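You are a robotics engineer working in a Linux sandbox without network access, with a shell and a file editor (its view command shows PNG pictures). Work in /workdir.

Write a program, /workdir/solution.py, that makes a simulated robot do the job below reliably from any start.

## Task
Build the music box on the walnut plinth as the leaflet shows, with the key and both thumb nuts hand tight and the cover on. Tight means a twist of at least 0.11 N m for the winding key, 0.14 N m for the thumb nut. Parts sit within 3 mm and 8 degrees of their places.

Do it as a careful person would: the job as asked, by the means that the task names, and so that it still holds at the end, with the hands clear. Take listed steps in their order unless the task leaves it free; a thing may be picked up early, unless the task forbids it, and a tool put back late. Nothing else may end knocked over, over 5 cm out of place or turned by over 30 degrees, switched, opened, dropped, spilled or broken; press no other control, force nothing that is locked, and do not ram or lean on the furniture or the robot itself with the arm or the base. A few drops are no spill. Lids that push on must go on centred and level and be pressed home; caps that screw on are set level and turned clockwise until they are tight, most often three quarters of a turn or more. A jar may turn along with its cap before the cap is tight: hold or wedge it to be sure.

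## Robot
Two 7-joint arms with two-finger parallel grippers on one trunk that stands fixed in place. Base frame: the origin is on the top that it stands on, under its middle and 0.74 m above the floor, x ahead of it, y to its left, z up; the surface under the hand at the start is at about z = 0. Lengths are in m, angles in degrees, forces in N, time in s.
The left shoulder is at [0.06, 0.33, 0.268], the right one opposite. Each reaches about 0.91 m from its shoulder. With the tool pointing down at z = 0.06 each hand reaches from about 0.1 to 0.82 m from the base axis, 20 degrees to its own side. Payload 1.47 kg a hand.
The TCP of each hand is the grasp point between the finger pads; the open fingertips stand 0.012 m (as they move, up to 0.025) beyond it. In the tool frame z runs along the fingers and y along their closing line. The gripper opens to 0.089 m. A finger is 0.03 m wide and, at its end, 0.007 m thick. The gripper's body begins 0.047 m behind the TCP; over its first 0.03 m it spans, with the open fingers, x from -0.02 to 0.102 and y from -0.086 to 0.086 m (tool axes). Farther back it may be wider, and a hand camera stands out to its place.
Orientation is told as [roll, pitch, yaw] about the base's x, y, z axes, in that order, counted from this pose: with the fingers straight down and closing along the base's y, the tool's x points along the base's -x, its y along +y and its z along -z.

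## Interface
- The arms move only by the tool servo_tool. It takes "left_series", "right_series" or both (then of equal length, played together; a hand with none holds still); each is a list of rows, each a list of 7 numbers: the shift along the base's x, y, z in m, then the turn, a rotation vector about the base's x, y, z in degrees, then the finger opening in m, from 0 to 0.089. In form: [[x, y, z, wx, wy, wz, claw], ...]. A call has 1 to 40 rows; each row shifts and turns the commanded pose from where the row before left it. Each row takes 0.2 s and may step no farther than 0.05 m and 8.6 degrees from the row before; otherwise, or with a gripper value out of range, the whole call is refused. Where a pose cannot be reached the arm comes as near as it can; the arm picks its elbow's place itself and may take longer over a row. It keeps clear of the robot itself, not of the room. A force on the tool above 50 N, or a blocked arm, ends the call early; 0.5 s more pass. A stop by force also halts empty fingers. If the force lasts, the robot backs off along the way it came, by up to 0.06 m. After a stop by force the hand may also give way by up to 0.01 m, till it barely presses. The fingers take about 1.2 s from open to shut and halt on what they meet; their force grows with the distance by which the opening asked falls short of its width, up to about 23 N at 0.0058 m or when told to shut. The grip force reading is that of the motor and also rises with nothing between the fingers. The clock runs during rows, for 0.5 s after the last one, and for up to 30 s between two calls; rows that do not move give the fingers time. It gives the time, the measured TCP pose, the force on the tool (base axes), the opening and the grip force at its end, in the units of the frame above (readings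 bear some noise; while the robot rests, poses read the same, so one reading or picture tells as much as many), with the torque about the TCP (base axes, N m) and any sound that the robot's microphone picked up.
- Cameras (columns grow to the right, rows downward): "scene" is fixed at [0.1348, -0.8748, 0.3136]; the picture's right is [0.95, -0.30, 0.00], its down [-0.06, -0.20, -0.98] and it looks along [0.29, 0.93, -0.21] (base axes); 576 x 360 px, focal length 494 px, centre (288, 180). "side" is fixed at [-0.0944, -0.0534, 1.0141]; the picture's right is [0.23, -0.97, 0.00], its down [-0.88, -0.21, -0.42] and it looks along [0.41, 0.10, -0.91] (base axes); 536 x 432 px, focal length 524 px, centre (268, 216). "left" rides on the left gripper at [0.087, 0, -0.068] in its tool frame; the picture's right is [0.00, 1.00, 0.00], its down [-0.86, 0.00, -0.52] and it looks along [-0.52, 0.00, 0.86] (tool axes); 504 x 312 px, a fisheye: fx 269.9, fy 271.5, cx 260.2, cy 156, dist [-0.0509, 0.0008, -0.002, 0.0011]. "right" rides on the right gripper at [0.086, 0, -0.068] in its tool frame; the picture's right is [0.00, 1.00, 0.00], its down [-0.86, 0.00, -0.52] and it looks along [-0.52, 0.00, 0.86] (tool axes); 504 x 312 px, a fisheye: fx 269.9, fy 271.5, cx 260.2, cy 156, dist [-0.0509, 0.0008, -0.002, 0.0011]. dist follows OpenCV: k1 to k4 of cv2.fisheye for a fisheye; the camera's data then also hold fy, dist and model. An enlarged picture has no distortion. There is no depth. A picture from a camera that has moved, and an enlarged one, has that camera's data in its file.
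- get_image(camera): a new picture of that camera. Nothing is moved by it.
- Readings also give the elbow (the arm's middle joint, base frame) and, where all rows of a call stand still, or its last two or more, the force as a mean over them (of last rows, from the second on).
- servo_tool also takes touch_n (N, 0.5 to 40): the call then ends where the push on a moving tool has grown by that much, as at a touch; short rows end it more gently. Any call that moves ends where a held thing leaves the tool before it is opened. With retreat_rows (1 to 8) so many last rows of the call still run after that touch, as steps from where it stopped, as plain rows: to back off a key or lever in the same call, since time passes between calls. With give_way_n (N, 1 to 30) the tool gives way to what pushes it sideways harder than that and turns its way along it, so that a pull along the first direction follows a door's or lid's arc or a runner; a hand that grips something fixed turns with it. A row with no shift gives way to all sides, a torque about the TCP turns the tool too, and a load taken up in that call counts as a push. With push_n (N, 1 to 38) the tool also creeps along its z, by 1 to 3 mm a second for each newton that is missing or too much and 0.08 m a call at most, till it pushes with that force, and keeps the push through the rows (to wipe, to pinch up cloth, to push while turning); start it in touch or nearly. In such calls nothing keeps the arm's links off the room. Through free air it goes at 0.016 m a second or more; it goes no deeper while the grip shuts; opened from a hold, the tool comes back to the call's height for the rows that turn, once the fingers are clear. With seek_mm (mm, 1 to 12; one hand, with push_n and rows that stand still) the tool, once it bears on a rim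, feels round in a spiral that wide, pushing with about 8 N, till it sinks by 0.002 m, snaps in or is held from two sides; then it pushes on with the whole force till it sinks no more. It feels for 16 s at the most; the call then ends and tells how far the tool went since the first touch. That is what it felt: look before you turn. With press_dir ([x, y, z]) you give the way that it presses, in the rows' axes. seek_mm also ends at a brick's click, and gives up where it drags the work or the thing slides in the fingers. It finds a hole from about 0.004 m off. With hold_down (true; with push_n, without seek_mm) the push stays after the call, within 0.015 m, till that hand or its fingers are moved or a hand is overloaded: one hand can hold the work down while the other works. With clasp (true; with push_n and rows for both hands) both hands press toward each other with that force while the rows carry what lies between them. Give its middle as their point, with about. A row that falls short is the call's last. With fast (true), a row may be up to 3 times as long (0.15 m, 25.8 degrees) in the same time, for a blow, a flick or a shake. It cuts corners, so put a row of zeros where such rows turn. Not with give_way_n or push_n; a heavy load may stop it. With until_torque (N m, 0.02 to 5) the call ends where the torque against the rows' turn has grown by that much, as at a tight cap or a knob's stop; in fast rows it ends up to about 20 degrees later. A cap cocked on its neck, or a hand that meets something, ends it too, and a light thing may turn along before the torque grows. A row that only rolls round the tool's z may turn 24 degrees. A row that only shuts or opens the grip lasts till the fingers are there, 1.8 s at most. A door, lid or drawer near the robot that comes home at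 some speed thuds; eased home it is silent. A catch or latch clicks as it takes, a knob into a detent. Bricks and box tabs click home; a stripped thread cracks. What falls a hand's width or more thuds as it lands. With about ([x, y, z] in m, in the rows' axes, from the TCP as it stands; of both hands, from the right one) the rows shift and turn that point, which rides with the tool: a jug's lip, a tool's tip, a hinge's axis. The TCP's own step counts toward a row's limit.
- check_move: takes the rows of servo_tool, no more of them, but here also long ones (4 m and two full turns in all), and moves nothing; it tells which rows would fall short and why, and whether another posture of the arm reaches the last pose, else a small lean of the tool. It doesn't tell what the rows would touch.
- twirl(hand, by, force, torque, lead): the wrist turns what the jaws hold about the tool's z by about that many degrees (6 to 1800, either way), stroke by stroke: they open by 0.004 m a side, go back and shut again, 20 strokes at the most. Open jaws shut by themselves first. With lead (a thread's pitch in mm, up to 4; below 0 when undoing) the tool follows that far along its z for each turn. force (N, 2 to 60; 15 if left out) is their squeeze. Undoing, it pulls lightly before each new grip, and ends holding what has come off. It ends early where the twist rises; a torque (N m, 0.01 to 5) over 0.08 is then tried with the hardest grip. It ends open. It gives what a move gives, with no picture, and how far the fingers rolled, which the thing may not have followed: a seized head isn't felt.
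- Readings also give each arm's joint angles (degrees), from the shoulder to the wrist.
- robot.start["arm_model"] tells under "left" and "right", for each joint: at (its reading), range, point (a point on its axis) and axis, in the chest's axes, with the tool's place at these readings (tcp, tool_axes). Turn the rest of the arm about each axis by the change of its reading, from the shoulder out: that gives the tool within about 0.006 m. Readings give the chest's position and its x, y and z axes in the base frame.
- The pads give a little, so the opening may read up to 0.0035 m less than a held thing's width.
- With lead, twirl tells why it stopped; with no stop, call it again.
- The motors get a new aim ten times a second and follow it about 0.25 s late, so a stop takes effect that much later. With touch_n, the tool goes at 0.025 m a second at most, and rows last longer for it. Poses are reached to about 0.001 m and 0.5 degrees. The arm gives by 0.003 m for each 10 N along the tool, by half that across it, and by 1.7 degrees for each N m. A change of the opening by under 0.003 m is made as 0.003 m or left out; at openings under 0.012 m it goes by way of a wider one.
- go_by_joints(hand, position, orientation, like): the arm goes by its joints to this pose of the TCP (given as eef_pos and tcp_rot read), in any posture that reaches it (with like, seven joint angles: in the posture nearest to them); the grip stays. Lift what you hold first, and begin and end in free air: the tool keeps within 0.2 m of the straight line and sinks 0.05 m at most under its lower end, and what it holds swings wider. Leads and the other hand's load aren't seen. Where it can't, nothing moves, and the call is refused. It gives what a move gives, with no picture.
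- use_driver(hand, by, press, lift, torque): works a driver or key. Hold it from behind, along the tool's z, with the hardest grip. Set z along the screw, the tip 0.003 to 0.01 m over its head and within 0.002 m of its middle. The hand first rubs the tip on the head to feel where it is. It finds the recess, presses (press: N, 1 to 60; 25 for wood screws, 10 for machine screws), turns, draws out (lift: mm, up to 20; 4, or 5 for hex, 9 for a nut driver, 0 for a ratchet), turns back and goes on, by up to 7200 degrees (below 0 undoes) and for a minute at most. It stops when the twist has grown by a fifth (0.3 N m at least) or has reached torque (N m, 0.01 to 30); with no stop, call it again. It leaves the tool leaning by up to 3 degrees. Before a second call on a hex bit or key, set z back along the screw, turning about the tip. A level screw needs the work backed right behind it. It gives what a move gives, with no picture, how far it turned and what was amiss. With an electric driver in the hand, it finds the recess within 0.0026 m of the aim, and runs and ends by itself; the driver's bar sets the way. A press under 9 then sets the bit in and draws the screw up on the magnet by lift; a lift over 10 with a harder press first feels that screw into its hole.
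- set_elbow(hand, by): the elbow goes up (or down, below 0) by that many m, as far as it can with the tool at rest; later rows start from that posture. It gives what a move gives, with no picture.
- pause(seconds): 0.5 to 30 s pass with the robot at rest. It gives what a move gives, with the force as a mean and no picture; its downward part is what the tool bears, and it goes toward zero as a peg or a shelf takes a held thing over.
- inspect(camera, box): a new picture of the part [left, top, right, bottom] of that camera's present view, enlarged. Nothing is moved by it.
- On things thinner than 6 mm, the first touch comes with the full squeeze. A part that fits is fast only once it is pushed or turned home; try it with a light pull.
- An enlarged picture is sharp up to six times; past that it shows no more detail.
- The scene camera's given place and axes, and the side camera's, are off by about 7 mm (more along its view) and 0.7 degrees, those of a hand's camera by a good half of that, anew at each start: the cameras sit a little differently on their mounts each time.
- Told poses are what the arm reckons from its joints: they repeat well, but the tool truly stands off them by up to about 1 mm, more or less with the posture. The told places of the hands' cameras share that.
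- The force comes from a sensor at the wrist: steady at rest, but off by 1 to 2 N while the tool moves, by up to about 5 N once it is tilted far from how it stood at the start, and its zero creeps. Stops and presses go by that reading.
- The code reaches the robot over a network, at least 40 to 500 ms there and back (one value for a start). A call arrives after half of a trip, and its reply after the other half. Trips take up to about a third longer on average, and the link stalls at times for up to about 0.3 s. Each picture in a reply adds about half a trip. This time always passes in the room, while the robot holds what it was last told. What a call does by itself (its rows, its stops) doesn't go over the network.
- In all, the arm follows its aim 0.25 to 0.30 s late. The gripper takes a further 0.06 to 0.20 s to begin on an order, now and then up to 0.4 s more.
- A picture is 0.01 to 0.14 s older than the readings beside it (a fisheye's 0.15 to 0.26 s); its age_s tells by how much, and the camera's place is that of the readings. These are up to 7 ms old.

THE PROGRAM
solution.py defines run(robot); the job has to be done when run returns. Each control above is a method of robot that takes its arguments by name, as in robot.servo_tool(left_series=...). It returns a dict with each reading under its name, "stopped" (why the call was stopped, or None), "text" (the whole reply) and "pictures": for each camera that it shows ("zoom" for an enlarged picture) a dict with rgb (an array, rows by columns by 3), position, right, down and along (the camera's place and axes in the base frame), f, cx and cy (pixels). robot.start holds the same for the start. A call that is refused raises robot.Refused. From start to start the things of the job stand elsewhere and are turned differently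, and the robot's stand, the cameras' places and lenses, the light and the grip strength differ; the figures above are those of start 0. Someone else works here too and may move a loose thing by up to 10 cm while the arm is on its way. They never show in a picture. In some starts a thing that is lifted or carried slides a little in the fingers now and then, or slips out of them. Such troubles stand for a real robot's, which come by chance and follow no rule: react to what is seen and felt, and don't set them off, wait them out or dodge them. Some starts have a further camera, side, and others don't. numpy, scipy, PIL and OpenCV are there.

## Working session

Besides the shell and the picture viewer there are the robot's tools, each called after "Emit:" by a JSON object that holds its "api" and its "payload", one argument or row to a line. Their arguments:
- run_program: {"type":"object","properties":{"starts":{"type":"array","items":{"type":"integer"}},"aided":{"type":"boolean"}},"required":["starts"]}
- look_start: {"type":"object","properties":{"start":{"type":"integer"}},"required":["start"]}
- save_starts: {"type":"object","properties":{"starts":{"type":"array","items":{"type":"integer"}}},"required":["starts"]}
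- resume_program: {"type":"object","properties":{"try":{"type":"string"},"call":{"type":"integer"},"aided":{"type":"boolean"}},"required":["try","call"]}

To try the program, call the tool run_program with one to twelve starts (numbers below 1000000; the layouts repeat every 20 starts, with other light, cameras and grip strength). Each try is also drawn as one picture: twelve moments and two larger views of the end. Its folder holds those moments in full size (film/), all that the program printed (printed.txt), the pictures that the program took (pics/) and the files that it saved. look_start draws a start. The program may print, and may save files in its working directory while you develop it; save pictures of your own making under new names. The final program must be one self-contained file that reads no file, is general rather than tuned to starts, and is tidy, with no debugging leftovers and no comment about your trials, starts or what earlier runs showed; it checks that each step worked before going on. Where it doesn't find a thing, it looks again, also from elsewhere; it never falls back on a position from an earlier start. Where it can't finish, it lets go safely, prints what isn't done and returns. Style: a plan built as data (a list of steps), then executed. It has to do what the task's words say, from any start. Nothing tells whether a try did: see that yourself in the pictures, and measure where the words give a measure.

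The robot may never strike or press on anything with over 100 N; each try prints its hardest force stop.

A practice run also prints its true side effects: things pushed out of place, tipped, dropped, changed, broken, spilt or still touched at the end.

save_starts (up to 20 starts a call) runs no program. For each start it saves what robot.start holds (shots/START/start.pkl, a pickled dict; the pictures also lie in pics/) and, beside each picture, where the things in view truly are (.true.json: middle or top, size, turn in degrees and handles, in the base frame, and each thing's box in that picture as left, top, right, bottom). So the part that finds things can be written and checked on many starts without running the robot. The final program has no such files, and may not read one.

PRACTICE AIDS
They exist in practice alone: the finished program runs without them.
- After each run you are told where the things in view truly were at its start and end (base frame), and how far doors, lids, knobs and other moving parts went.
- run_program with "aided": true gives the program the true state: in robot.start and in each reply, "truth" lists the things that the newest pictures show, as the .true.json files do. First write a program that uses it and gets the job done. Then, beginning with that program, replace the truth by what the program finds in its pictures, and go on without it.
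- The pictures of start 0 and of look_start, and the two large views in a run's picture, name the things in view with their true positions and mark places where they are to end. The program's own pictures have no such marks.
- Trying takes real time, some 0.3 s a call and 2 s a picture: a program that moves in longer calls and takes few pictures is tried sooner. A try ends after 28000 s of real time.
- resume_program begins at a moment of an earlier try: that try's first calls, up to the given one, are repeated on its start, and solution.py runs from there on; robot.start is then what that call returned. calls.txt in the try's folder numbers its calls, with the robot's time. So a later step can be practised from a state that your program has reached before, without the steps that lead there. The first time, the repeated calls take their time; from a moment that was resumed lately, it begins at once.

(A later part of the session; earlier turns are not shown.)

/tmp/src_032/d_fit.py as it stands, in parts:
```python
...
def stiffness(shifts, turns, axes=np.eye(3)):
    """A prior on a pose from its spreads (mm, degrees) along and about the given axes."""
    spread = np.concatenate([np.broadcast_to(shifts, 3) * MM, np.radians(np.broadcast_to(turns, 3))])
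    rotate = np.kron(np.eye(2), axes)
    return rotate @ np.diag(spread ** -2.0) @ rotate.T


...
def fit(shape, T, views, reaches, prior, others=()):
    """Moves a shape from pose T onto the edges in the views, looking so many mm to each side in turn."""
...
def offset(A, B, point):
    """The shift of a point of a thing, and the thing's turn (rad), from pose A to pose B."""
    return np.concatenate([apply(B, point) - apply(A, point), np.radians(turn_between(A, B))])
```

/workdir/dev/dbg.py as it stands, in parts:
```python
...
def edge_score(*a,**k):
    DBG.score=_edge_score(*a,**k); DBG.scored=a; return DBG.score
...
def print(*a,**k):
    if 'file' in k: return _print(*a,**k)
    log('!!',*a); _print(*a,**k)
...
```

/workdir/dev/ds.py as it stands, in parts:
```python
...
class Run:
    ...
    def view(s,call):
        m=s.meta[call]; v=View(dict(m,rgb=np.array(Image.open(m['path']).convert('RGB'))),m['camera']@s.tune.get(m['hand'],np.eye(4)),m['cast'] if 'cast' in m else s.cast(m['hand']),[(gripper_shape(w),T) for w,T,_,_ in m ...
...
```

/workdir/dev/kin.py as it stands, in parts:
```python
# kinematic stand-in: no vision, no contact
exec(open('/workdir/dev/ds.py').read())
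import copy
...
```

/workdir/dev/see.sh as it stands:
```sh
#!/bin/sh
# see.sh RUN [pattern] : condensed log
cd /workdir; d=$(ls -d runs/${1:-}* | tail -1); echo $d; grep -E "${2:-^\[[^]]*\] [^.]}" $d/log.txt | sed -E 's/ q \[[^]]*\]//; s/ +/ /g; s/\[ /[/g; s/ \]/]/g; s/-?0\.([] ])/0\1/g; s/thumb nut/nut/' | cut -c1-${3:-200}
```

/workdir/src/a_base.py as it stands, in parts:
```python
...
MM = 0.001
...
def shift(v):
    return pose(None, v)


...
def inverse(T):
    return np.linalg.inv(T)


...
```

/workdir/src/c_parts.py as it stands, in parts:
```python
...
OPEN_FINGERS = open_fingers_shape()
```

Emit:
{"api": "run_program", "payload": {
  "starts": [367,369,373,376,379,383],
  "aided": true
}}

```text
start 367: the program ran to its end; ended at 1590 s after 797 calls; force stops 0; side effects: none; picture: runs/046_start367/film.png
truly, at the start (base frame, m): walnut plinth middle [0.3, -0.07, 0.03], turned -90.0 degrees; bedplate middle [0.345, 0.174, 0.032], turned 100.0 degrees; spring barrel middle [0.222, 0.214, 0.016], turned -52.0 degrees; pinned cylinder middle [0.338, -0.186, 0.011], turned 178.0 degrees; fan governor middle [0.264, 0.289, 0.017], turned -117.0 degrees; steel comb middle [0.324, -0.378, 0.021], turned -90.0 degrees; clear cover middle [0.407, -0.32, 0.047], turned -90.0 degrees; winding key middle [0.331, 0.067, 0.013], turned 67.0 degrees; thumb nut middle [0.247, -0.229, 0.017], turned 90.0 degrees; thumb nut middle [0.26, -0.36, 0.017], turned -90.0 degrees; movement board middle [0.308, 0.16, 0.009], turned -86.0 degrees; cover board middle [0.345, -0.32, 0.016], turned -90.0 degrees; music box leaflet middle [0.595, 0.0, 0.133], turned -92.0 degrees
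truly, at the end (base frame, m): walnut plinth middle [0.299, -0.071, 0.03], turned -90.0 degrees; bedplate middle [0.3, -0.07, 0.039], turned -90.0 degrees; spring barrel middle [0.308, -0.017, 0.038], turned -109.0 degrees; pinned cylinder middle [0.312, -0.082, 0.046], turned -90.0 degrees; fan governor middle [0.308, -0.136, 0.047], turned 89.0 degrees; steel comb middle [0.286, -0.081, 0.04], turned -90.0 degrees; clear cover middle [0.3, -0.07, 0.057], turned 90.0 degrees; winding key middle [0.308, -0.016, 0.057], turned 65.0 degrees; thumb nut middle [0.279, -0.107, 0.054], turned -55.0 degrees; thumb nut middle [0.278, -0.057, 0.054], turned -104.0 degrees
While mounting the winding key: the fingers did not close on the winding key.
The music box is built.

start 369: the program ran to its end; ended at 1811 s after 772 calls; force stops 0; side effects: none; picture: runs/046_start369/film.png
truly, at the start (base frame, m): walnut plinth middle [0.281, -0.051, 0.03], turned -112.0 degrees; bedplate middle [0.327, 0.153, 0.032], turned -77.0 degrees; spring barrel middle [0.174, 0.284, 0.013], turned 67.0 degrees; pinned cylinder middle [0.323, -0.247, 0.019], turned 41.0 degrees; fan governor middle [0.226, 0.177, 0.025], turned -86.0 degrees; steel comb middle [0.274, -0.378, 0.021], turned -90.0 degrees; clear cover middle [0.421, -0.395, 0.043], turned -101.0 degrees; winding key middle [0.189, 0.118, 0.013], turned 15.0 degrees; thumb nut middle [0.219, -0.316, 0.017], turned 14.0 degrees; thumb nut middle [0.21, -0.36, 0.017], turned -90.0 degrees; music box leaflet middle [0.56, -0.07, 0.133], turned -90.0 degrees; movement board middle [0.274, 0.18, 0.009], turned -86.0 degrees; tape measure middle [0.6, -0.57, 0.033], turned -65.0 degrees; pen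 pot middle [0.6, 0.43, 0.049], turned -70.0 degrees; cover board middle [0.295, -0.32, 0.016], turned -90.0 degrees
truly, at the end (base frame, m): walnut plinth middle [0.28, -0.052, 0.03], turned -112.0 degrees; bedplate middle [0.281, -0.052, 0.039], turned -113.0 degrees; spring barrel middle [0.309, -0.005, 0.038], turned -139.0 degrees; pinned cylinder middle [0.288, -0.066, 0.046], turned -113.0 degrees; fan governor middle [0.262, -0.116, 0.047], turned -113.0 degrees; steel comb middle [0.263, -0.056, 0.04], turned -112.0 degrees; clear cover middle [0.28, -0.052, 0.057], turned -112.0 degrees; winding key middle [0.309, -0.005, 0.057], turned 42.0 degrees; thumb nut middle [0.248, -0.078, 0.054], turned -31.0 degrees; thumb nut middle [0.266, -0.031, 0.054], turned -117.0 degrees
While calibrating the right camera: the fingers are not seen.
The music box is built.

start 373: the program ran to its end; ended at 1732 s after 869 calls; force stops 0; side effects: none; picture: runs/046_start373/film.png
truly, at the start (base frame, m): walnut plinth middle [0.316, 0.073, 0.03], turned -95.0 degrees; bedplate middle [0.403, 0.36, 0.028], turned 34.0 degrees; spring barrel middle [0.244, 0.388, 0.016], turned 52.0 degrees; pinned cylinder middle [0.359, -0.086, 0.019], turned -61.0 degrees; fan governor middle [0.189, 0.338, 0.017], turned 103.0 degrees; steel comb middle [0.335, -0.242, 0.021], turned -89.0 degrees; clear cover middle [0.476, -0.24, 0.046], turned -24.0 degrees; winding key middle [0.345, 0.262, 0.013], turned -47.0 degrees; thumb nut middle [0.254, -0.176, 0.017], turned -22.0 degrees; thumb nut middle [0.27, -0.226, 0.017], turned -89.0 degrees; cover board middle [0.354, -0.184, 0.016], turned -89.0 degrees; movement board middle [0.331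, 0.329, 0.009], turned -83.0 degrees; music box leaflet middle [0.613, 0.093, 0.133], turned -91.0 degrees; pen pot middle [0.65, 0.58, 0.049], turned -70.0 degrees
truly, at the end (base frame, m): walnut plinth middle [0.315, 0.073, 0.03], turned -95.0 degrees; bedplate middle [0.315, 0.074, 0.039], turned -96.0 degrees; spring barrel middle [0.329, 0.126, 0.038], turned 99.0 degrees; pinned cylinder middle [0.326, 0.061, 0.046], turned -96.0 degrees; fan governor middle [0.317, 0.007, 0.047], turned -93.0 degrees; steel comb middle [0.301, 0.063, 0.04], turned -95.0 degrees; clear cover middle [0.316, 0.074, 0.057], turned 85.0 degrees; winding key middle [0.329, 0.126, 0.057], turned 56.0 degrees; thumb nut middle [0.295, 0.089, 0.054], turned 96.0 degrees; thumb nut middle [0.291, 0.039, 0.054], turned 88.0 degrees
While mounting the spring barrel: the spring barrel is not where it was.
While mounting the governor: the governor has to be taken from another place.
While mounting the cover: the right arm finds no free way.
While mounting the cover: the cover slipped out of the fingers.
The music box is built.

start 376: the program ran to its end; ended at 1886 s after 816 calls; force stops 0; side effects: none; picture: runs/046_start376/film.png
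truly, at the start (base frame, m): walnut plinth middle [0.277, -0.009, 0.03], turned -102.0 degrees; bedplate middle [0.356, 0.252, 0.026], turned -145.0 degrees; spring barrel middle [0.108, 0.213, 0.008], turned 31.0 degrees; pinned cylinder middle [0.301, -0.129, 0.011], turned -161.0 degrees; fan governor middle [0.159, 0.332, 0.007], turned 2.0 degrees; steel comb middle [0.281, -0.347, 0.021], turned -91.0 degrees; clear cover middle [0.425, -0.362, 0.046], turned -31.0 degrees; winding key middle [0.23, 0.147, 0.013], turned -46.0 degrees; thumb nut middle [0.201, -0.145, 0.009], turned 79.0 degrees; thumb nut middle [0.217, -0.327, 0.017], turned -91.0 degrees; music box leaflet middle [0.566, 0.03, 0.133], turned -90.0 degrees; cover board middle [0.303, -0.289, 0.016], turned -91.0 degrees; movement board middle [0.285, 0.241, 0.009], turned -86.0 degrees; pen pot middle [0.6, 0.48, 0.049], turned -70.0 degrees
truly, at the end (base frame, m): walnut plinth middle [0.276, -0.01, 0.03], turned -101.0 degrees; bedplate middle [0.276, -0.009, 0.039], turned -103.0 degrees; spring barrel middle [0.295, 0.042, 0.038], turned 133.0 degrees; pinned cylinder middle [0.285, -0.023, 0.046], turned -103.0 degrees; fan governor middle [0.269, -0.076, 0.047], turned 79.0 degrees; steel comb middle [0.26, -0.017, 0.04], turned -101.0 degrees; clear cover middle [0.276, -0.009, 0.057], turned -101.0 degrees; winding key middle [0.295, 0.041, 0.057], turned 47.0 degrees; thumb nut middle [0.258, 0.008, 0.054], turned 175.0 degrees; thumb nut middle [0.248, -0.041, 0.054], turned -77.0 degrees
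While mounting the governor: the governor has to be taken from another place.
The music box is built.

start 379: the program ran to its end; ended at 1683 s after 791 calls; force stops 0; side effects: none; picture: runs/046_start379/film.png
truly, at the start (base frame, m): walnut plinth middle [0.25, -0.12, 0.03], turned -90.0 degrees; bedplate middle [0.312, 0.128, 0.032], turned -90.0 degrees; spring barrel middle [0.245, 0.227, 0.016], turned 26.0 degrees; pinned cylinder middle [0.327, -0.245, 0.011], turned -174.0 degrees; fan governor middle [0.222, 0.086, 0.025], turned 25.0 degrees; steel comb middle [0.274, -0.428, 0.021], turned -90.0 degrees; clear cover middle [0.386, -0.416, 0.047], turned -179.0 degrees; winding key middle [0.32, 0.019, 0.008], turned 67.0 degrees; thumb nut middle [0.192, -0.253, 0.009], turned 46.0 degrees; thumb nut middle [0.21, -0.41, 0.017], turned -90.0 degrees; music box leaflet middle [0.546, -0.119, 0.133], turned -86.0 degrees; tape measure middle [0.6, -0.62, 0.033], turned -65.0 degrees; cover board middle [0.295, -0.37, 0.016], turned -90.0 degrees; movement board middle [0.264, 0.128, 0.009], turned -90.0 degrees; pen pot middle [0.6, 0.38, 0.049], turned -70.0 degrees
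truly, at the end (base frame, m): walnut plinth middle [0.25, -0.121, 0.03], turned -90.0 degrees; bedplate middle [0.249, -0.12, 0.039], turned -90.0 degrees; spring barrel middle [0.257, -0.067, 0.038], turned -39.0 degrees; pinned cylinder middle [0.261, -0.132, 0.046], turned -90.0 degrees; fan governor middle [0.257, -0.186, 0.047], turned 90.0 degrees; steel comb middle [0.236, -0.132, 0.04], turned -90.0 degrees; clear cover middle [0.25, -0.12, 0.057], turned -90.0 degrees; winding key middle [0.257, -0.066, 0.057], turned 102.0 degrees; thumb nut middle [0.228, -0.107, 0.054], turned -44.0 degrees; thumb nut middle [0.229, -0.157, 0.054], turned -86.0 degrees
While mounting the spring barrel: the spring barrel slipped out of the fingers.
The music box is built.

start 383: the program ran to its end; ended at 1834 s after 776 calls; force stops 0; side effects: none; picture: runs/046_start383/film.png
truly, at the start (base frame, m): walnut plinth middle [0.201, -0.119, 0.03], turned -98.0 degrees; bedplate middle [0.271, 0.087, 0.032], turned 113.0 degrees; spring barrel middle [0.189, 0.234, 0.012], turned -68.0 degrees; pinned cylinder middle [0.224, -0.3, 0.019], turned 107.0 degrees; fan governor middle [0.04, 0.098, 0.017], turned 75.0 degrees; steel comb middle [0.229, -0.432, 0.021], turned -95.0 degrees; clear cover middle [0.375, -0.463, 0.044], turned 17.0 degrees; winding key middle [0.177, 0.054, 0.019], turned -90.0 degrees; thumb nut middle [0.279, -0.318, 0.017], turned -67.0 degrees; thumb nut middle [0.18, -0.405, 0.017], turned -40.0 degrees; music box leaflet middle [0.505, -0.146, 0.133], turned -90.0 degrees; movement board middle [0.225, 0.12, 0.009], turned -90.0 degrees; tape measure middle [0.55, -0.62, 0.033], turned -65.0 degrees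; cover board middle [0.255, -0.376, 0.016], turned -95.0 degrees
truly, at the end (base frame, m): walnut plinth middle [0.2, -0.12, 0.03], turned -98.0 degrees; bedplate middle [0.2, -0.12, 0.039], turned -99.0 degrees; spring barrel middle [0.217, -0.068, 0.038], turned 103.0 degrees; pinned cylinder middle [0.21, -0.133, 0.046], turned -99.0 degrees; fan governor middle [0.198, -0.186, 0.047], turned 81.0 degrees; steel comb middle [0.185, -0.129, 0.04], turned -98.0 degrees; clear cover middle [0.199, -0.12, 0.057], turned 82.0 degrees; winding key middle [0.216, -0.068, 0.057], turned 179.0 degrees; thumb nut middle [0.174, -0.152, 0.054], turned 12.0 degrees; thumb nut middle [0.181, -0.103, 0.054], turned -30.0 degrees
While mounting the spring barrel: the spring barrel is not where it was.
The music box is built.
```

```bash
cd /workdir && grep -h "CAL" runs/04[1346]_*/log.txt | sed -E 's/^\[[^]]*\] //; s/ +/ /g' | awk '{print $3}' | sort -n | tr '\n' ' '; echo; grep "CAL\|TUNE" runs/046_start369/log.txt | cut -c1-120; ls runs/046_start369/pics | head -12; sh dev/see.sh 046_start367 '\] (!|==|PLAN|STUDY wind|load wind|track wind)' 150 | awk '/mounting the wind/{f=1} f' | head -14; sh dev/see.sh 046_start373 '\] (!|==|PLAN|STUDY|load|track|   found)' 150 | awk '/mounting the cover/{f=1} f' | head -30
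```

```text
0.26 0.27 0.31 0.32 0.36 0.37 0.48 0.49 0.54 0.55 0.56 0.57 0.57 0.57 0.57 0.57 0.57 0.57 0.58 0.58 0.59 0.60 0.61 0.61 0.62 0.62 0.63 0.63 0.63 0.63 0.63 0.64 0.64 0.64 0.65 0.65 0.65 0.66 0.66 0.67 0.67 0.67 0.67 0.67 0.68 0.68 0.69 0.70 0.71 0.72 0.72 0.74 0.76 0.77 
[   2    2    2] CAL left 0.65 [ 2.78 -0.18 -1.21] [-0.1  0.2  0.1]
[   4    4    4] !CAL right 0.32 [0. 0. 0.] [0. 0. 0.]
[  10   15   14] !CAL right 0.36 [0. 0. 0.] [0. 0. 0.]
[  12   17   16] !CAL right 0.37 [0. 0. 0.] [0. 0. 0.]
[  17   23   21] CAL right 0.77 [-1.47 -1.18 15.86] [-0.15  0.16  0.46]
[  69  147  398] TUNE left [-0.13 -0.16  0.01] [-0.04  0.05 -0.02]
[  91  193  437] TUNE right [-0.02  0.03  0.04] [-0.05  0.05 -0.02]
000_left.json
000_left.png
000_right.json
000_right.png
000_scene.json
000_scene.png
000_side.json
000_side.png
002_zoom.json
002_zoom.png
004_zoom.json
004_zoom.png
[191 354 657] == mounting the winding key
[203 373 675] STUDY winding key 0.71 [321.3 71.4 16.4] [105. 0.3 66.9] moved 0.4 ERR [0.4 0.1 0.5] yaw -0 tilt 105/105 [200, 203]
[203 373 689] PLAN winding key [('r', 34, 'tilt 0'), ('r', 34, 'tilt 52'), ('l', 5, 'tilt 53'), ('l', 5, 'tilt 0')]
[209 398 706] track winding key 0.79 moved [-0.3 0 0.1] [0.2 -0.1 0.5] ERR [0.1 0.1 0.6] yaw 0 tilt 105/105
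[212 401 709] track winding key 0.79 moved [0.1 -0.2 0] [0.1 0 0.2] ERR [0.2 -0.1 0.6] yaw 1 tilt 105/105
[218 410 719] !! While mounting the winding key: the fingers did not close on the winding key.
[218 410 719] == mounting the winding key
[226 421 732] ! moved winding key 0.32 [334.4 76.1 9.4] [-108.9 -1.4 -175.6] ERR [-0.9 2.4 -5.3] yaw -180 tilt 109/142
[232 432 751] STUDY winding key 0.71 [335.1 70 19.4] [-141.7 0.2 -175.5] moved 5.4 ERR [-0.3 0 -0.5] yaw -179 tilt 142/142 [229, 232]
[232 432 773] PLAN winding key [('l', 34, 'tilt 22'), ('l', 34, 'tilt 60'), ('r', 5, 'tilt 60'), ('r', 5, 'tilt 0')]
[238 470 798] track winding key 0.76 moved [0.7 0.3 0] [0.1 0.1 -0.3] ERR [0.4 0.3 -0.5] yaw -180 tilt 142/142
[241 473 801] track winding key 0.79 moved [-0.1 -0.3 0.1] [-0.1 0 0] ERR [0.4 0 -0.4] yaw -180 tilt 142/142
[247 479 809] load winding key 0.80 moved [0 0 -0.2] [0 2.6 0] ERR [-0.4 0.5 -0.3] yaw -180 tilt 145/145
[252 487 819] load winding key 0.80 moved [0 0 0] [0 0 0.1] ERR [0.2 -0.8 -0.2] yaw -180 tilt 60/60
[756 1532 2334] == mounting the cover
[768 1551 2353] STUDY cover 0.48 [472.7 -240 6.9] [-2. 4.2 -24.4] moved 0.6 ERR [-0.2 0.1 -0.7] yaw -0 tilt 5/5 [765, 768]
[768 1551 2353] PLAN cover [('r', 18, 'tilt 5'), ('r', 18, 'tilt 0')]
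[773 1564 2363] track cover 0.67 moved [0.4 -0.5 -0.5] [0 0 0] ERR [0.2 -0.4 -1.3] yaw -0 tilt 5/5
[776 1567 2366] track cover 0.59 moved [0.3 0.1 -0.2] [0 0 0] ERR [0.5 -0.3 -1.5] yaw -0 tilt 5/5
[781 1573 2374] load cover 0.62 moved [0.2 0.1 0.3] [-0.2 -0.1 0.1] ERR [-0.2 -0.4 -1.8] yaw -0 tilt 5/5
[781 1573 2379] !! While mounting the cover: the right arm finds no free way.
[783 1583 2390] == mounting the cover
[790 1593 2404] found cover 0.53 [247.5 -106.7 5.3] [-4.1 -2.1 14.2] ERR [0.5 -0.4 -1.4] yaw 0 tilt 5/4
[790 1593 2404] ! moved cover board 0.44 [347.4 -181.7 -1.1] [0 0 -86.] ERR [0.4 0.3 -1.6] yaw -0 tilt 0/0
[796 1606 2418] STUDY cover 0.39 [247.5 -107.3 5.] [-4.6 -1.9 14.2] moved 0.4 ERR [0.5 -0.7 -1.6] yaw 0 tilt 5/4 [793, 796]
[796 1606 2418] PLAN cover [('r', 18, 'tilt 5'), ('r', 18, 'tilt 0')]
[801 1619 2428] track cover 0.57 moved [0.1 0.1 -0.2] [0.6 -0.1 0] ERR [0.6 -0.6 -1.9] yaw 0 tilt 5/4
[804 1623 2431] track cover 0.49 moved [0.3 0 -0.2] [0.1 0 0] ERR [0.9 -0.6 -2.] yaw 0 tilt 4/4
[811 1630 2440] load cover 0.51 moved [0.1 0 0.1] [-0.1 0 -0.2] ERR [0.2 -0.1 -2.3] yaw 0 tilt 4/4
[813 1636 2450] !like right [58 3 0 119 0 58 -28] got [55 -19 -1 148 -4 54 -111]
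[813 1636 2450] !! While mounting the cover: the cover slipped out of the fingers.
[813 1636 2450] == mounting the cover
[820 1647 2467] found cover 0.58 [237.3 -71.3 10.3] [-0.1 -7.3 0.1] ERR [-0.6 -0.3 -0.5] yaw 0 tilt 7/7
[826 1660 2479] STUDY cover 0.40 [237.4 -71.3 11.] [0.2 7.4 -179.9] moved 0.7 ERR [-0.5 -0.2 0.1] yaw -180 tilt 7/7 [823, 826]
[826 1660 2479] PLAN cover [('r', 18, 'tilt 7'), ('r', 18, 'tilt 0')]
[831 1669 2486] track cover 0.50 moved [-0.1 0.4 -0.8] [0.1 0.4 0] ERR [-0.6 0.2 -0.7] yaw -180 tilt 7/7
[834 1672 2489] track cover 0.47 moved [0.3 0.1 -0.6] [-0.1 -0.8 0.1] ERR [-0.3 0.4 -1.2] yaw -180 tilt 8/7
[842 1681 2498] load cover 0.56 moved [-0.3 -0.1 0.5] [0.3 -0.5 0.3] ERR [0 0.1 -2.] yaw -180 tilt 7/7
[846 1691 2514] load cover 0.53 moved [0 0 -0.1] [0 -0.2 0] ERR [-0.3 -0.5 -1.2] yaw -180 tilt 0/0
[848 1693 2517] track plinth 0.46 moved [-0.3 0 0.1] [0 0 -0.1] ERR [0 0.1 -0.3] yaw 0 tilt 0/0
[854 1702 2528] load cover 0.51 moved [-0.3 0 0.2] [0 0.3 0] ERR [0 -1.1 -1.6] yaw -180 tilt 0/0
[856 1704 2531] track plinth 0.41 moved [0 0.1 0.1] [0 0 0] ERR [0 0.2 -0.3] yaw 0 tilt 0/0
[868 1727 2559] STUDY cover 0.48 [315.7 74.3 16.8] [0.6 0.1 -94.6] moved 1.2 ERR [-0.6 0.2 -1.7] yaw -180 tilt 1/0 [865, 868]
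[869 1732 2562] !! The music box is built.
```

```bash
cd /workdir && cat > dev/x26.py <<'EOF'
exec(open('/workdir/dev/ds.py').read())
def cal(view,P,multi):
    starts=[(0,0,0)] if not multi else [(x,y,z) for z in (0,-9,9,-18,18) for x,y in ((0,0),(6,0),(-6,0),(0,6),(0,-6))]
    F=[fit(OPEN_FINGERS,shift(view.camera[:3,:3]@s*MM)@P,[view],(10,7,5,3,2,1,0.7,0.5) if not multi else multi,stiffness(6,1)) for s in starts]
    S=[edge_score(OPEN_FINGERS,T,[view]) for T in F]; k=int(np.argmax(S)); return S[k],inverse(F[k])@view.camera,sum(s>S[k]-0.03 for s in S)
for d in sorted(glob.glob('/workdir/runs/04[1346]_*'))[int(sys.argv[1])::2]:
    R=Run(os.path.basename(d)); out=[]
    for hi,h in enumerate(('left','right')):
        C=[c for c in sorted(R.meta) if R.meta[c]['hand']==h]; l=R.meta[C[-1]]; final=inverse(l['hands'][hi][1])@l['camera']
        v=R.view(C[0]); v.blockers=[]; P=R.meta[C[0]]['hands'][hi][1]; nominal=inverse(P)@v.camera; o=f'{h[0]} {np.round((inverse(nominal)@final)[:3,3]/MM)}'
        for multi in (0,(7,5,3,2,1,0.7,0.5)):
            t0=time.time(); s,c,n=cal(v,P,multi); e=offset(final,c,np.zeros(3)); o+=' | %.2f %.1f %.1f'%(s,np.linalg.norm(e[:3])/MM,np.degrees(np.linalg.norm(e[3:])))+(' n%d'%n if multi else '')
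        out.append(o)
    print(d[-3:],'   '.join(out),'%.1fs'%(time.time()-t0),flush=True)
EOF
export OMP_NUM_THREADS=1; (python3 dev/x26.py 0 > /tmp/a.txt 2>&1 &); python3 dev/x26.py 1; sleep 5; cat /tmp/a.txt
```

```text
343 l [ 1. -3.  5.] | 0.72 0.3 0.2 | 0.72 0.3 0.2 n11   r [-2.  1. -3.] | 0.57 0.1 0.0 | 0.57 0.1 0.0 n12 0.5s
350 l [-2. -4.  5.] | 0.66 0.2 0.2 | 0.66 0.2 0.2 n8   r [ 0.  1. 10.] | 0.76 0.6 0.3 | 0.76 0.6 0.3 n7 0.5s
358 l [-1.  0.  2.] | 0.63 0.3 0.1 | 0.63 0.3 0.1 n14   r [-0. -4. 12.] | 0.26 9.3 0.8 | 0.71 0.4 0.2 n7 0.5s
344 l [ 4.  0. -1.] | 0.61 0.5 0.2 | 0.61 0.5 0.2 n13   r [-0. -3. -4.] | 0.57 0.7 0.4 | 0.58 0.7 0.4 n13 0.5s
348 l [3. 3. 1.] | 0.69 0.4 0.2 | 0.69 0.4 0.2 n15   r [ 1.  3. -8.] | 0.58 0.2 0.1 | 0.59 0.2 0.1 n14 0.5s
354 l [ 3. -0.  2.] | 0.67 0.5 0.3 | 0.67 0.5 0.3 n10   r [-1.  2. -2.] | 0.66 0.2 0.1 | 0.66 0.2 0.1 n10 0.6s
357 l [ 1.  2. 10.] | 0.70 0.6 0.3 | 0.70 0.6 0.3 n9   r [ 1. -3. -3.] | 0.57 0.4 0.2 | 0.57 0.4 0.2 n11 0.5s
360 l [-1.  2.  3.] | 0.67 0.2 0.1 | 0.68 0.2 0.1 n13   r [ 3. -1. -3.] | 0.58 0.3 0.2 | 0.58 0.2 0.2 n7 0.6s
365 l [ 4. -0.  5.] | 0.67 0.4 0.2 | 0.67 0.4 0.2 n10   r [-4.  1.  2.] | 0.71 0.3 0.2 | 0.71 0.3 0.2 n13 0.5s
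369 l [-0. -2. -2.] | 0.65 0.2 0.1 | 0.65 0.2 0.1 n13   r [-1. -7. 14.] | 0.32 8.7 1.5 | 0.73 0.1 0.1 n6 0.6s
376 l [-2. -1. -6.] | 0.59 0.3 0.2 | 0.59 0.3 0.2 n8   r [  2.   2. -10.] | 0.48 1.0 0.5 | 0.48 1.0 0.5 n14 0.6s
383 l [-0. -3.  4.] | 0.61 0.4 0.2 | 0.61 0.4 0.2 n11   r [ 0. -0.  3.] | 0.64 0.3 0.2 | 0.64 0.3 0.2 n13 0.6s
342 l [  0.   0. -11.] | 0.57 0.6 0.3 | 0.57 0.6 0.3 n10   r [3. 0. 1.] | 0.62 0.1 0.1 | 0.62 0.2 0.2 n13 0.5s
346 l [ 2. -0.  3.] | 0.56 0.4 0.2 | 0.56 0.4 0.2 n10   r [ 1.  3. -7.] | 0.49 0.5 0.3 | 0.49 0.5 0.3 n11 0.5s
351 l [ 0. -3. -2.] | 0.63 0.6 0.3 | 0.63 0.6 0.3 n13   r [1. 0. 0.] | 0.63 0.3 0.2 | 0.64 0.3 0.2 n18 0.6s
341 l [ 0.  0. -7.] | 0.54 0.4 0.2 | 0.54 0.4 0.2 n8   r [-2.  2.  1.] | 0.60 0.6 0.3 | 0.61 0.6 0.3 n14 0.5s
345 l [ 1. -4.  9.] | 0.74 0.3 0.2 | 0.74 0.3 0.2 n7   r [ 0.  2. -4.] | 0.55 0.4 0.1 | 0.55 0.4 0.1 n13 0.5s
352 l [ 3. -1.  6.] | 0.68 0.3 0.2 | 0.69 0.3 0.2 n12   r [-2. -1. -1.] | 0.62 0.7 0.4 | 0.62 0.7 0.4 n13 0.5s
355 l [-4.  3. -3.] | 0.64 1.2 0.6 | 0.64 1.2 0.6 n8   r [2. 1. 5.] | 0.64 0.4 0.2 | 0.64 0.4 0.2 n11 0.5s
359 l [-1. -4. -6.] | 0.63 0.3 0.1 | 0.63 0.3 0.1 n12   r [-4. -3. -1.] | 0.57 0.7 0.4 | 0.58 0.7 0.4 n10 0.6s
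363 l [ 2.  5. -2.] | 0.27 6.1 3.2 | 0.60 0.4 0.2 n3   r [-5. -5. -7.] | 0.57 0.0 0.0 | 0.57 0.0 0.0 n6 0.6s
367 l [-1.  0.  4.] | 0.67 0.7 0.4 | 0.67 0.7 0.4 n12   r [ 1. -1. -0.] | 0.63 0.6 0.3 | 0.63 0.5 0.3 n14 0.6s
373 l [-1. -5.  7.] | 0.68 0.5 0.3 | 0.68 0.5 0.3 n8   r [2. 4. 8.] | 0.31 4.0 2.4 | 0.65 0.4 0.2 n7 0.6s
379 l [ 1. -3.  4.] | 0.65 0.2 0.1 | 0.65 0.2 0.1 n10   r [-3.  1.  1.] | 0.57 0.3 0.1 | 0.58 0.3 0.1 n11 0.6s
```

```bash
cd /workdir; ls; ls src dev; wc -l src/*.py; cat src/h_look.py; cat dev/x26.py
```

```text
build.sh
dev
montage.py
pics
runs
shots
solution.py
src
src_old
start0
dev:
b1.py
b10.py
b2.py
b3.py
b4.py
b5.py
b6.py
b7.py
b8.py
b9.py
c1.py
c2.py
c3.py
c4.py
c5.py
c6.py
c7.py
c8.py
cal.pkl
cal2.pkl
collect.py
d1.py
d2.py
dbg.py
ds.py
e1.py
e2.py
e3.py
e4.py
e5.py
e6.py
e7.py
ed.py
kin.py
m1.py
models0.py
mon.sh
offline.py
r1.py
r2.py
r3.py
r4.py
raw.sh
s1.py
s10.py
s11.py
s12.py
s2.py
s3.py
s4.py
s5.py
s6.py
s7.py
s8.py
s9.py
see.sh
sv.py
tools.py
truth.py
x1.py
x10.py
x11.py
x12.py
x13.py
x14.py
x15.py
x16.py
x17.py
x18.py
x19.py
x2.py
x20.py
x21.py
x22.py
x23.py
x24.py
x25.py
x26.py
x3.py
x4.py
x5.py
x6.py
x7.py
x8.py
x9.py
xj.py
xlib.py

src:
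a_base.py
b_shape.py
c_parts.py
d_fit.py
e_find.py
f_arm.py
g_hand.py
h_look.py
i_grasp.py
j_moves.py
k_plan.py
    79 src/a_base.py
   166 src/b_shape.py
   207 src/c_parts.py
   191 src/d_fit.py
   160 src/e_find.py
   100 src/f_arm.py
   367 src/g_hand.py
   230 src/h_look.py
   210 src/i_grasp.py
   172 src/j_moves.py
   256 src/k_plan.py
  2138 total


# ---------------------------------------------------------------------------
# Looking at things
# ---------------------------------------------------------------------------

SURE, FAINT = 0.4, 0.18    # scores of a match

# The leans of the tool, the best first, with which its slanted camera looks straight down, aslant or from the side.
FROM_ABOVE, ASLANT, FROM_ASIDE = (30, 20, 10, 0), (12, 0, 22), (0, 20, -15)

# The points that the table is surveyed round: first its far side, where the tall leaflet stands, from high up.
FAR_SIDE = ((0.55, 0.12), (0.55, -0.12))
NEAR_SIDE = ((0.4, -0.13), (0.41, -0.38), (0.2, -0.38), (0.16, -0.13), (0.16, 0.13), (0.19, 0.33), (0.4, 0.33), (0.4, 0.1))


def cheapest(options, extra_cost, count=1, slack=0.0):
    """The best few of (cost, option), once a dear extra cost is added; it is only worked out where it can matter."""
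    best = []
    for cost, option in sorted(options, key=lambda o: o[0]):
        if len(best) == count and cost + slack >= best[-1][0]:
            break
        cost += extra_cost(option)
        if cost < np.inf:
            best = sorted(best + [(cost, option)], key=lambda o: o[0])[:count]
    return best


def posture_cost(hand, T):
    Q, costs = hand.postures(T)
    return (costs + np.abs(Q - hand.joints).max(1) / 200).min() if len(Q) else np.inf


def by_nearness(bench, point):
    """The hands, the one that is handier for a point first."""
    return sorted(bench.hands, key=lambda hand: np.linalg.norm(hand.chain.shoulder - point) + 0.15 * hand.parked)


def view_by(hand, point, radius, distance, leans, earlier):
    """Takes the hand's camera to a place unlike the earlier views' and looks at what lies round a point."""
    bench, options = hand.bench, []
    for yaw, lean in itertools.product(range(0, 360, 30), leans):
        T = turn(Z * yaw) @ turn(Y * lean) @ DOWN
        camera = T @ hand.camera
        back = -camera[:3, 2]
        T = shift(point + distance * back - camera[:3, 3]) @ T
        T = shift(back * (hand.raised(T, OVERHEAD + MM) - T)[2, 3] / back[2]) @ T
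        alike = sum(max(0, 120 - np.linalg.norm(turn_between(camera, view.camera))) for view in earlier)
        sight = point + np.linspace(0.03, 0.15, 13)[:, None] * back
        hidden = any(shape.hull.distance(apply(inverse(P), sight)).min() < 0 for shape, P in bench.standing()
                     if np.linalg.norm(apply(P, shape.middle) - point) > 0.01)
        options.append((alike / 20 + 3 * hidden + (lean != leans[0]) + bench.random.random(), T))
    for _, T in cheapest(options, lambda T: posture_cost(hand, T), 4, 0.5):
        try:
            hand.travel(T)
        except NoWay:
            continue
        hand.open_to(WIDE_OPEN)
        return hand.look(point, radius)
    raise NoWay(f'the {hand.name} camera cannot get a view')


def views_of(bench, point, radius, distance, leans, count):
    """Views of a point from several sides, taken by a free hand."""
    for hand in by_nearness(bench, point):
        if not hand.held:
            hand.other.park()
            views = []
            try:
                while len(views) < count:
                    views.append(view_by(hand, point, radius, distance, leans, views))
                return views
            except NoWay:
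                continue
    raise NoWay('neither camera can get a view')


def overlook(bench, point, distance, leans, count):
    return views_of(bench, np.array([*point[:2], 0]), 0.56 * distance, distance, leans, count)


def view_of_fingers(hand):
    hand.open_to(WIDE_OPEN)
    view = hand.look(hand.pose[:3, 3], 0.08)
    view.blockers = []
    return view


def calibrate(hand):
    """Finds how the camera truly sits on the hand, and its colour cast, from how it sees the open fingers."""
    view = view_of_fingers(hand)
    seen = fit(OPEN_FINGERS, hand.pose, [view], (10, 7, 5, 3, 2, 1, 0.7, 0.5), stiffness(6, 1))
    if edge_score(OPEN_FINGERS, seen, [view]) < SURE:
        return False
    grey = sample(view.smooth(3), view.project(apply(seen, OPEN_FINGERS.inner_points[0][1]))[0][None])[0]
    hand.camera, hand.cast = inverse(seen) @ view.camera, hand.cast + np.median(grey, 0) * (0, 1, 1)
    return True


def tune(hand, point):
    """Corrects the camera's place on the hand until its views of the things round a point, from far and near, agree."""
    bench, views = hand.bench, []
    hand.other.park()
    for radius, distance, leans in ((0.2, 0.36, FROM_ABOVE), (0.1, 0.22, FROM_ASIDE)) * 3:
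        views.append(view_by(hand, point, radius, distance, leans, views))
    sights = [(OPEN_FINGERS, hand.pose, stiffness(1e-3, 1e-3), [view_of_fingers(hand)] * 10)]
    for thing in bench.things.values():
        others = bench.standing(thing)
        if thing.known and thing.kind not in (LEAFLET, COVER) and in_sight(thing.shape, thing.pose, views, others) > 1:
            score, T = refined(thing.kind, [thing.pose], views, others)[0]
            sights += [(thing.shape, T, leeway(thing.kind), views)] * bool(score > FAINT)
    moved = fit_camera(sights, bench.standing())
    if len(sights) < 3 or np.linalg.norm(turn_between(np.eye(4), moved)) > 2.5:
        return False
    hand.camera = hand.camera @ moved
    return True


def still_there(bench, thing, views):
    """False if the views should show a thing at its place and do not. Where they show it well, its pose is corrected."""
    kind, others = bench.looks(thing)
    if in_sight(kind.shape, thing.pose, views, others) < 0.9:
        return True
    score, T = refined(kind, [thing.pose], views, others)[0]
    if score > SURE and not thing.mounted:
        bench.place(thing, T)
    return score > thing.kind.plain


def take_stock(bench, views, names=KINDS):
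    """Searches the views for the things whose places are unknown or doubtful."""
    chart, held = functools.cache(lambda grain: Chart(views, grain)), [hand.held for hand in bench.hands]
    things = [t for t in map(bench.things.get, names) if t not in held and (t is bench.plinth or not t.mounted)]
    sought = [(t, t.known) for t in things if not (t.known and still_there(bench, t, views))]
    for thing, was_known in sought:
        bench.forget(thing)
        kind, others = bench.looks(thing)
        options = [(FAINT, None)]
        if was_known:
            options = [(max(thing.kind.plain, refined(kind, [thing.pose], views, others)[0][0] + 0.1), thing.pose)]
        guesses = chart(kind.shape.grain).guesses(kind, 8, thing.likelihood)
        for _, T in refined(kind, guesses, views, others)[:3]:
            score, T = turned_right(kind, T, views, others)
            if not was_known or np.linalg.norm(apply(T, thing.shape.middle) - thing.middle) < 0.16:
                options.append((score * thing.likelihood(T), T))
        T = max(options, key=lambda option: option[0])[1]
        if T is not None:
            bench.place(thing, T)


def survey(bench):
    """Looks over the whole table."""
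    views = []
    for spots, distance, names in ((FAR_SIDE, 0.5, ['leaflet']), (NEAR_SIDE, 0.36, KINDS)):
        for spot in spots:
            with contextlib.suppress(NoWay):
                views += overlook(bench, spot + bench.random.uniform(-0.015, 0.015, 2), distance, FROM_ABOVE, 1)
        if not views:
            raise NoWay('neither camera can look over the table')
        take_stock(bench, views, names)


def look_round(bench, thing):
    """Looks over the place where a thing was last, and its neighbours."""
    with contextlib.suppress(NoWay):
        take_stock(bench, overlook(bench, thing.middle, 0.36, ASLANT, 2))


def study(bench, thing):
    """Measures a thing's pose from close by; tells whether it is there."""
    kind, others = bench.looks(thing)
    radius = thing.shape.radius + 0.02
    views = views_of(bench, thing.middle, radius, 0.16 + 0.7 * radius, FROM_ASIDE, 2)
    T = refined(kind, [thing.pose] + Chart(views).guesses(kind, 3, thing.likelihood), views, others)[0][1]
    score, T = turned_right(kind, T, views, others)
    if score < SURE and len(kind.rests) > 1:
        anyhow = tumbled(kind, T, views, others)
        if anyhow[0] > max(SURE, score + 0.1):
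            score, T = anyhow
    if score < thing.kind.plain:
        return False
    bench.place(thing, T)
    return True


def locate(bench, thing):
    """Measures a thing's pose, searching ever more widely if it is not where it was."""
    for searches in range(5):
        with contextlib.suppress(NoWay):
            if thing.known and study(bench, thing):
                return
        if thing.known:
            thing.misses.append(thing.middle)
        bench.forget(thing)
        if searches < 2:
            look_round(bench, thing)
        elif searches < 4:
            survey(bench)
    raise Trouble(f'the {thing.name} is not found')


def track(hand, thing, radius, prior):
    """Corrects a thing's pose from one more view; tells whether it is there."""
    bench, view = hand.bench, hand.look(thing.middle, radius)
    load = [(hand.held.shape, hand.pose @ hand.hold)] if hand.held else []
    T = fit(thing.shape, thing.pose, [view], (3, 2, 1, 0.7), prior, bench.standing(thing) + load)
    kind, others = bench.looks(thing)
    if edge_score(kind.shape, T, [view], others + load) < thing.kind.plain:
        return False
    bench.place(thing, T)
    return True


def look_at_load(hand):
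    """Measures how the held thing sits in the fingers, where it may have slid or swung, or spun on its round knob."""
    shape = hand.held.shape
    view = hand.look(apply(hand.pose @ hand.hold, shape.middle), shape.radius + 0.01)
    tool = hand.pose
    prior, pads = stiffness((1, 0.15, 1.5), (0.5, 4, 0.5), tool[:3, :3]), Z * (fingertip(hand.width / MM) - 5) * MM
    slips = [shift(Z * slide * MM) @ turn(Y * swing, pads) @ hand.hold for slide in (0, 3, 6) for swing in (0, 5, -5, 12, -12)]
    if hand.held.kind is COVER:
        slips += [slip @ turn(Z * spin) for slip in slips[:6:5] for spin in (4, -4, 8, -8, 12, -12, 16, -16, 21, -21)]
    options = []
    for k, slip in enumerate(slips):
        T = fit(shape, tool @ slip, [view], (3, 2, 1, 0.7), prior)
        options.append((edge_score(shape, T, [view]) - 0.03 * bool(k), T))
    score, T = max(options, key=lambda option: option[0])
    if score < hand.held.kind.plain:
        raise Trouble(f'the {hand.held.name} is not seen in the fingers')
    hand.hold = inverse(tool) @ T
exec(open('/workdir/dev/ds.py').read())
def cal(view,P,multi):
    starts=[(0,0,0)] if not multi else [(x,y,z) for z in (0,-9,9,-18,18) for x,y in ((0,0),(6,0),(-6,0),(0,6),(0,-6))]
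    F=[fit(OPEN_FINGERS,shift(view.camera[:3,:3]@s*MM)@P,[view],(10,7,5,3,2,1,0.7,0.5) if not multi else multi,stiffness(6,1)) for s in starts]
    S=[edge_score(OPEN_FINGERS,T,[view]) for T in F]; k=int(np.argmax(S)); return S[k],inverse(F[k])@view.camera,sum(s>S[k]-0.03 for s in S)
for d in sorted(glob.glob('/workdir/runs/04[1346]_*'))[int(sys.argv[1])::2]:
    R=Run(os.path.basename(d)); out=[]
    for hi,h in enumerate(('left','right')):
        C=[c for c in sorted(R.meta) if R.meta[c]['hand']==h]; l=R.meta[C[-1]]; final=inverse(l['hands'][hi][1])@l['camera']
        v=R.view(C[0]); v.blockers=[]; P=R.meta[C[0]]['hands'][hi][1]; nominal=inverse(P)@v.camera; o=f'{h[0]} {np.round((inverse(nominal)@final)[:3,3]/MM)}'
        for multi in (0,(7,5,3,2,1,0.7,0.5)):
            t0=time.time(); s,c,n=cal(v,P,multi); e=offset(final,c,np.zeros(3)); o+=' | %.2f %.1f %.1f'%(s,np.linalg.norm(e[:3])/MM,np.degrees(np.linalg.norm(e[3:])))+(' n%d'%n if multi else '')
        out.append(o)
    print(d[-3:],'   '.join(out),'%.1fs'%(time.time()-t0),flush=True)
```

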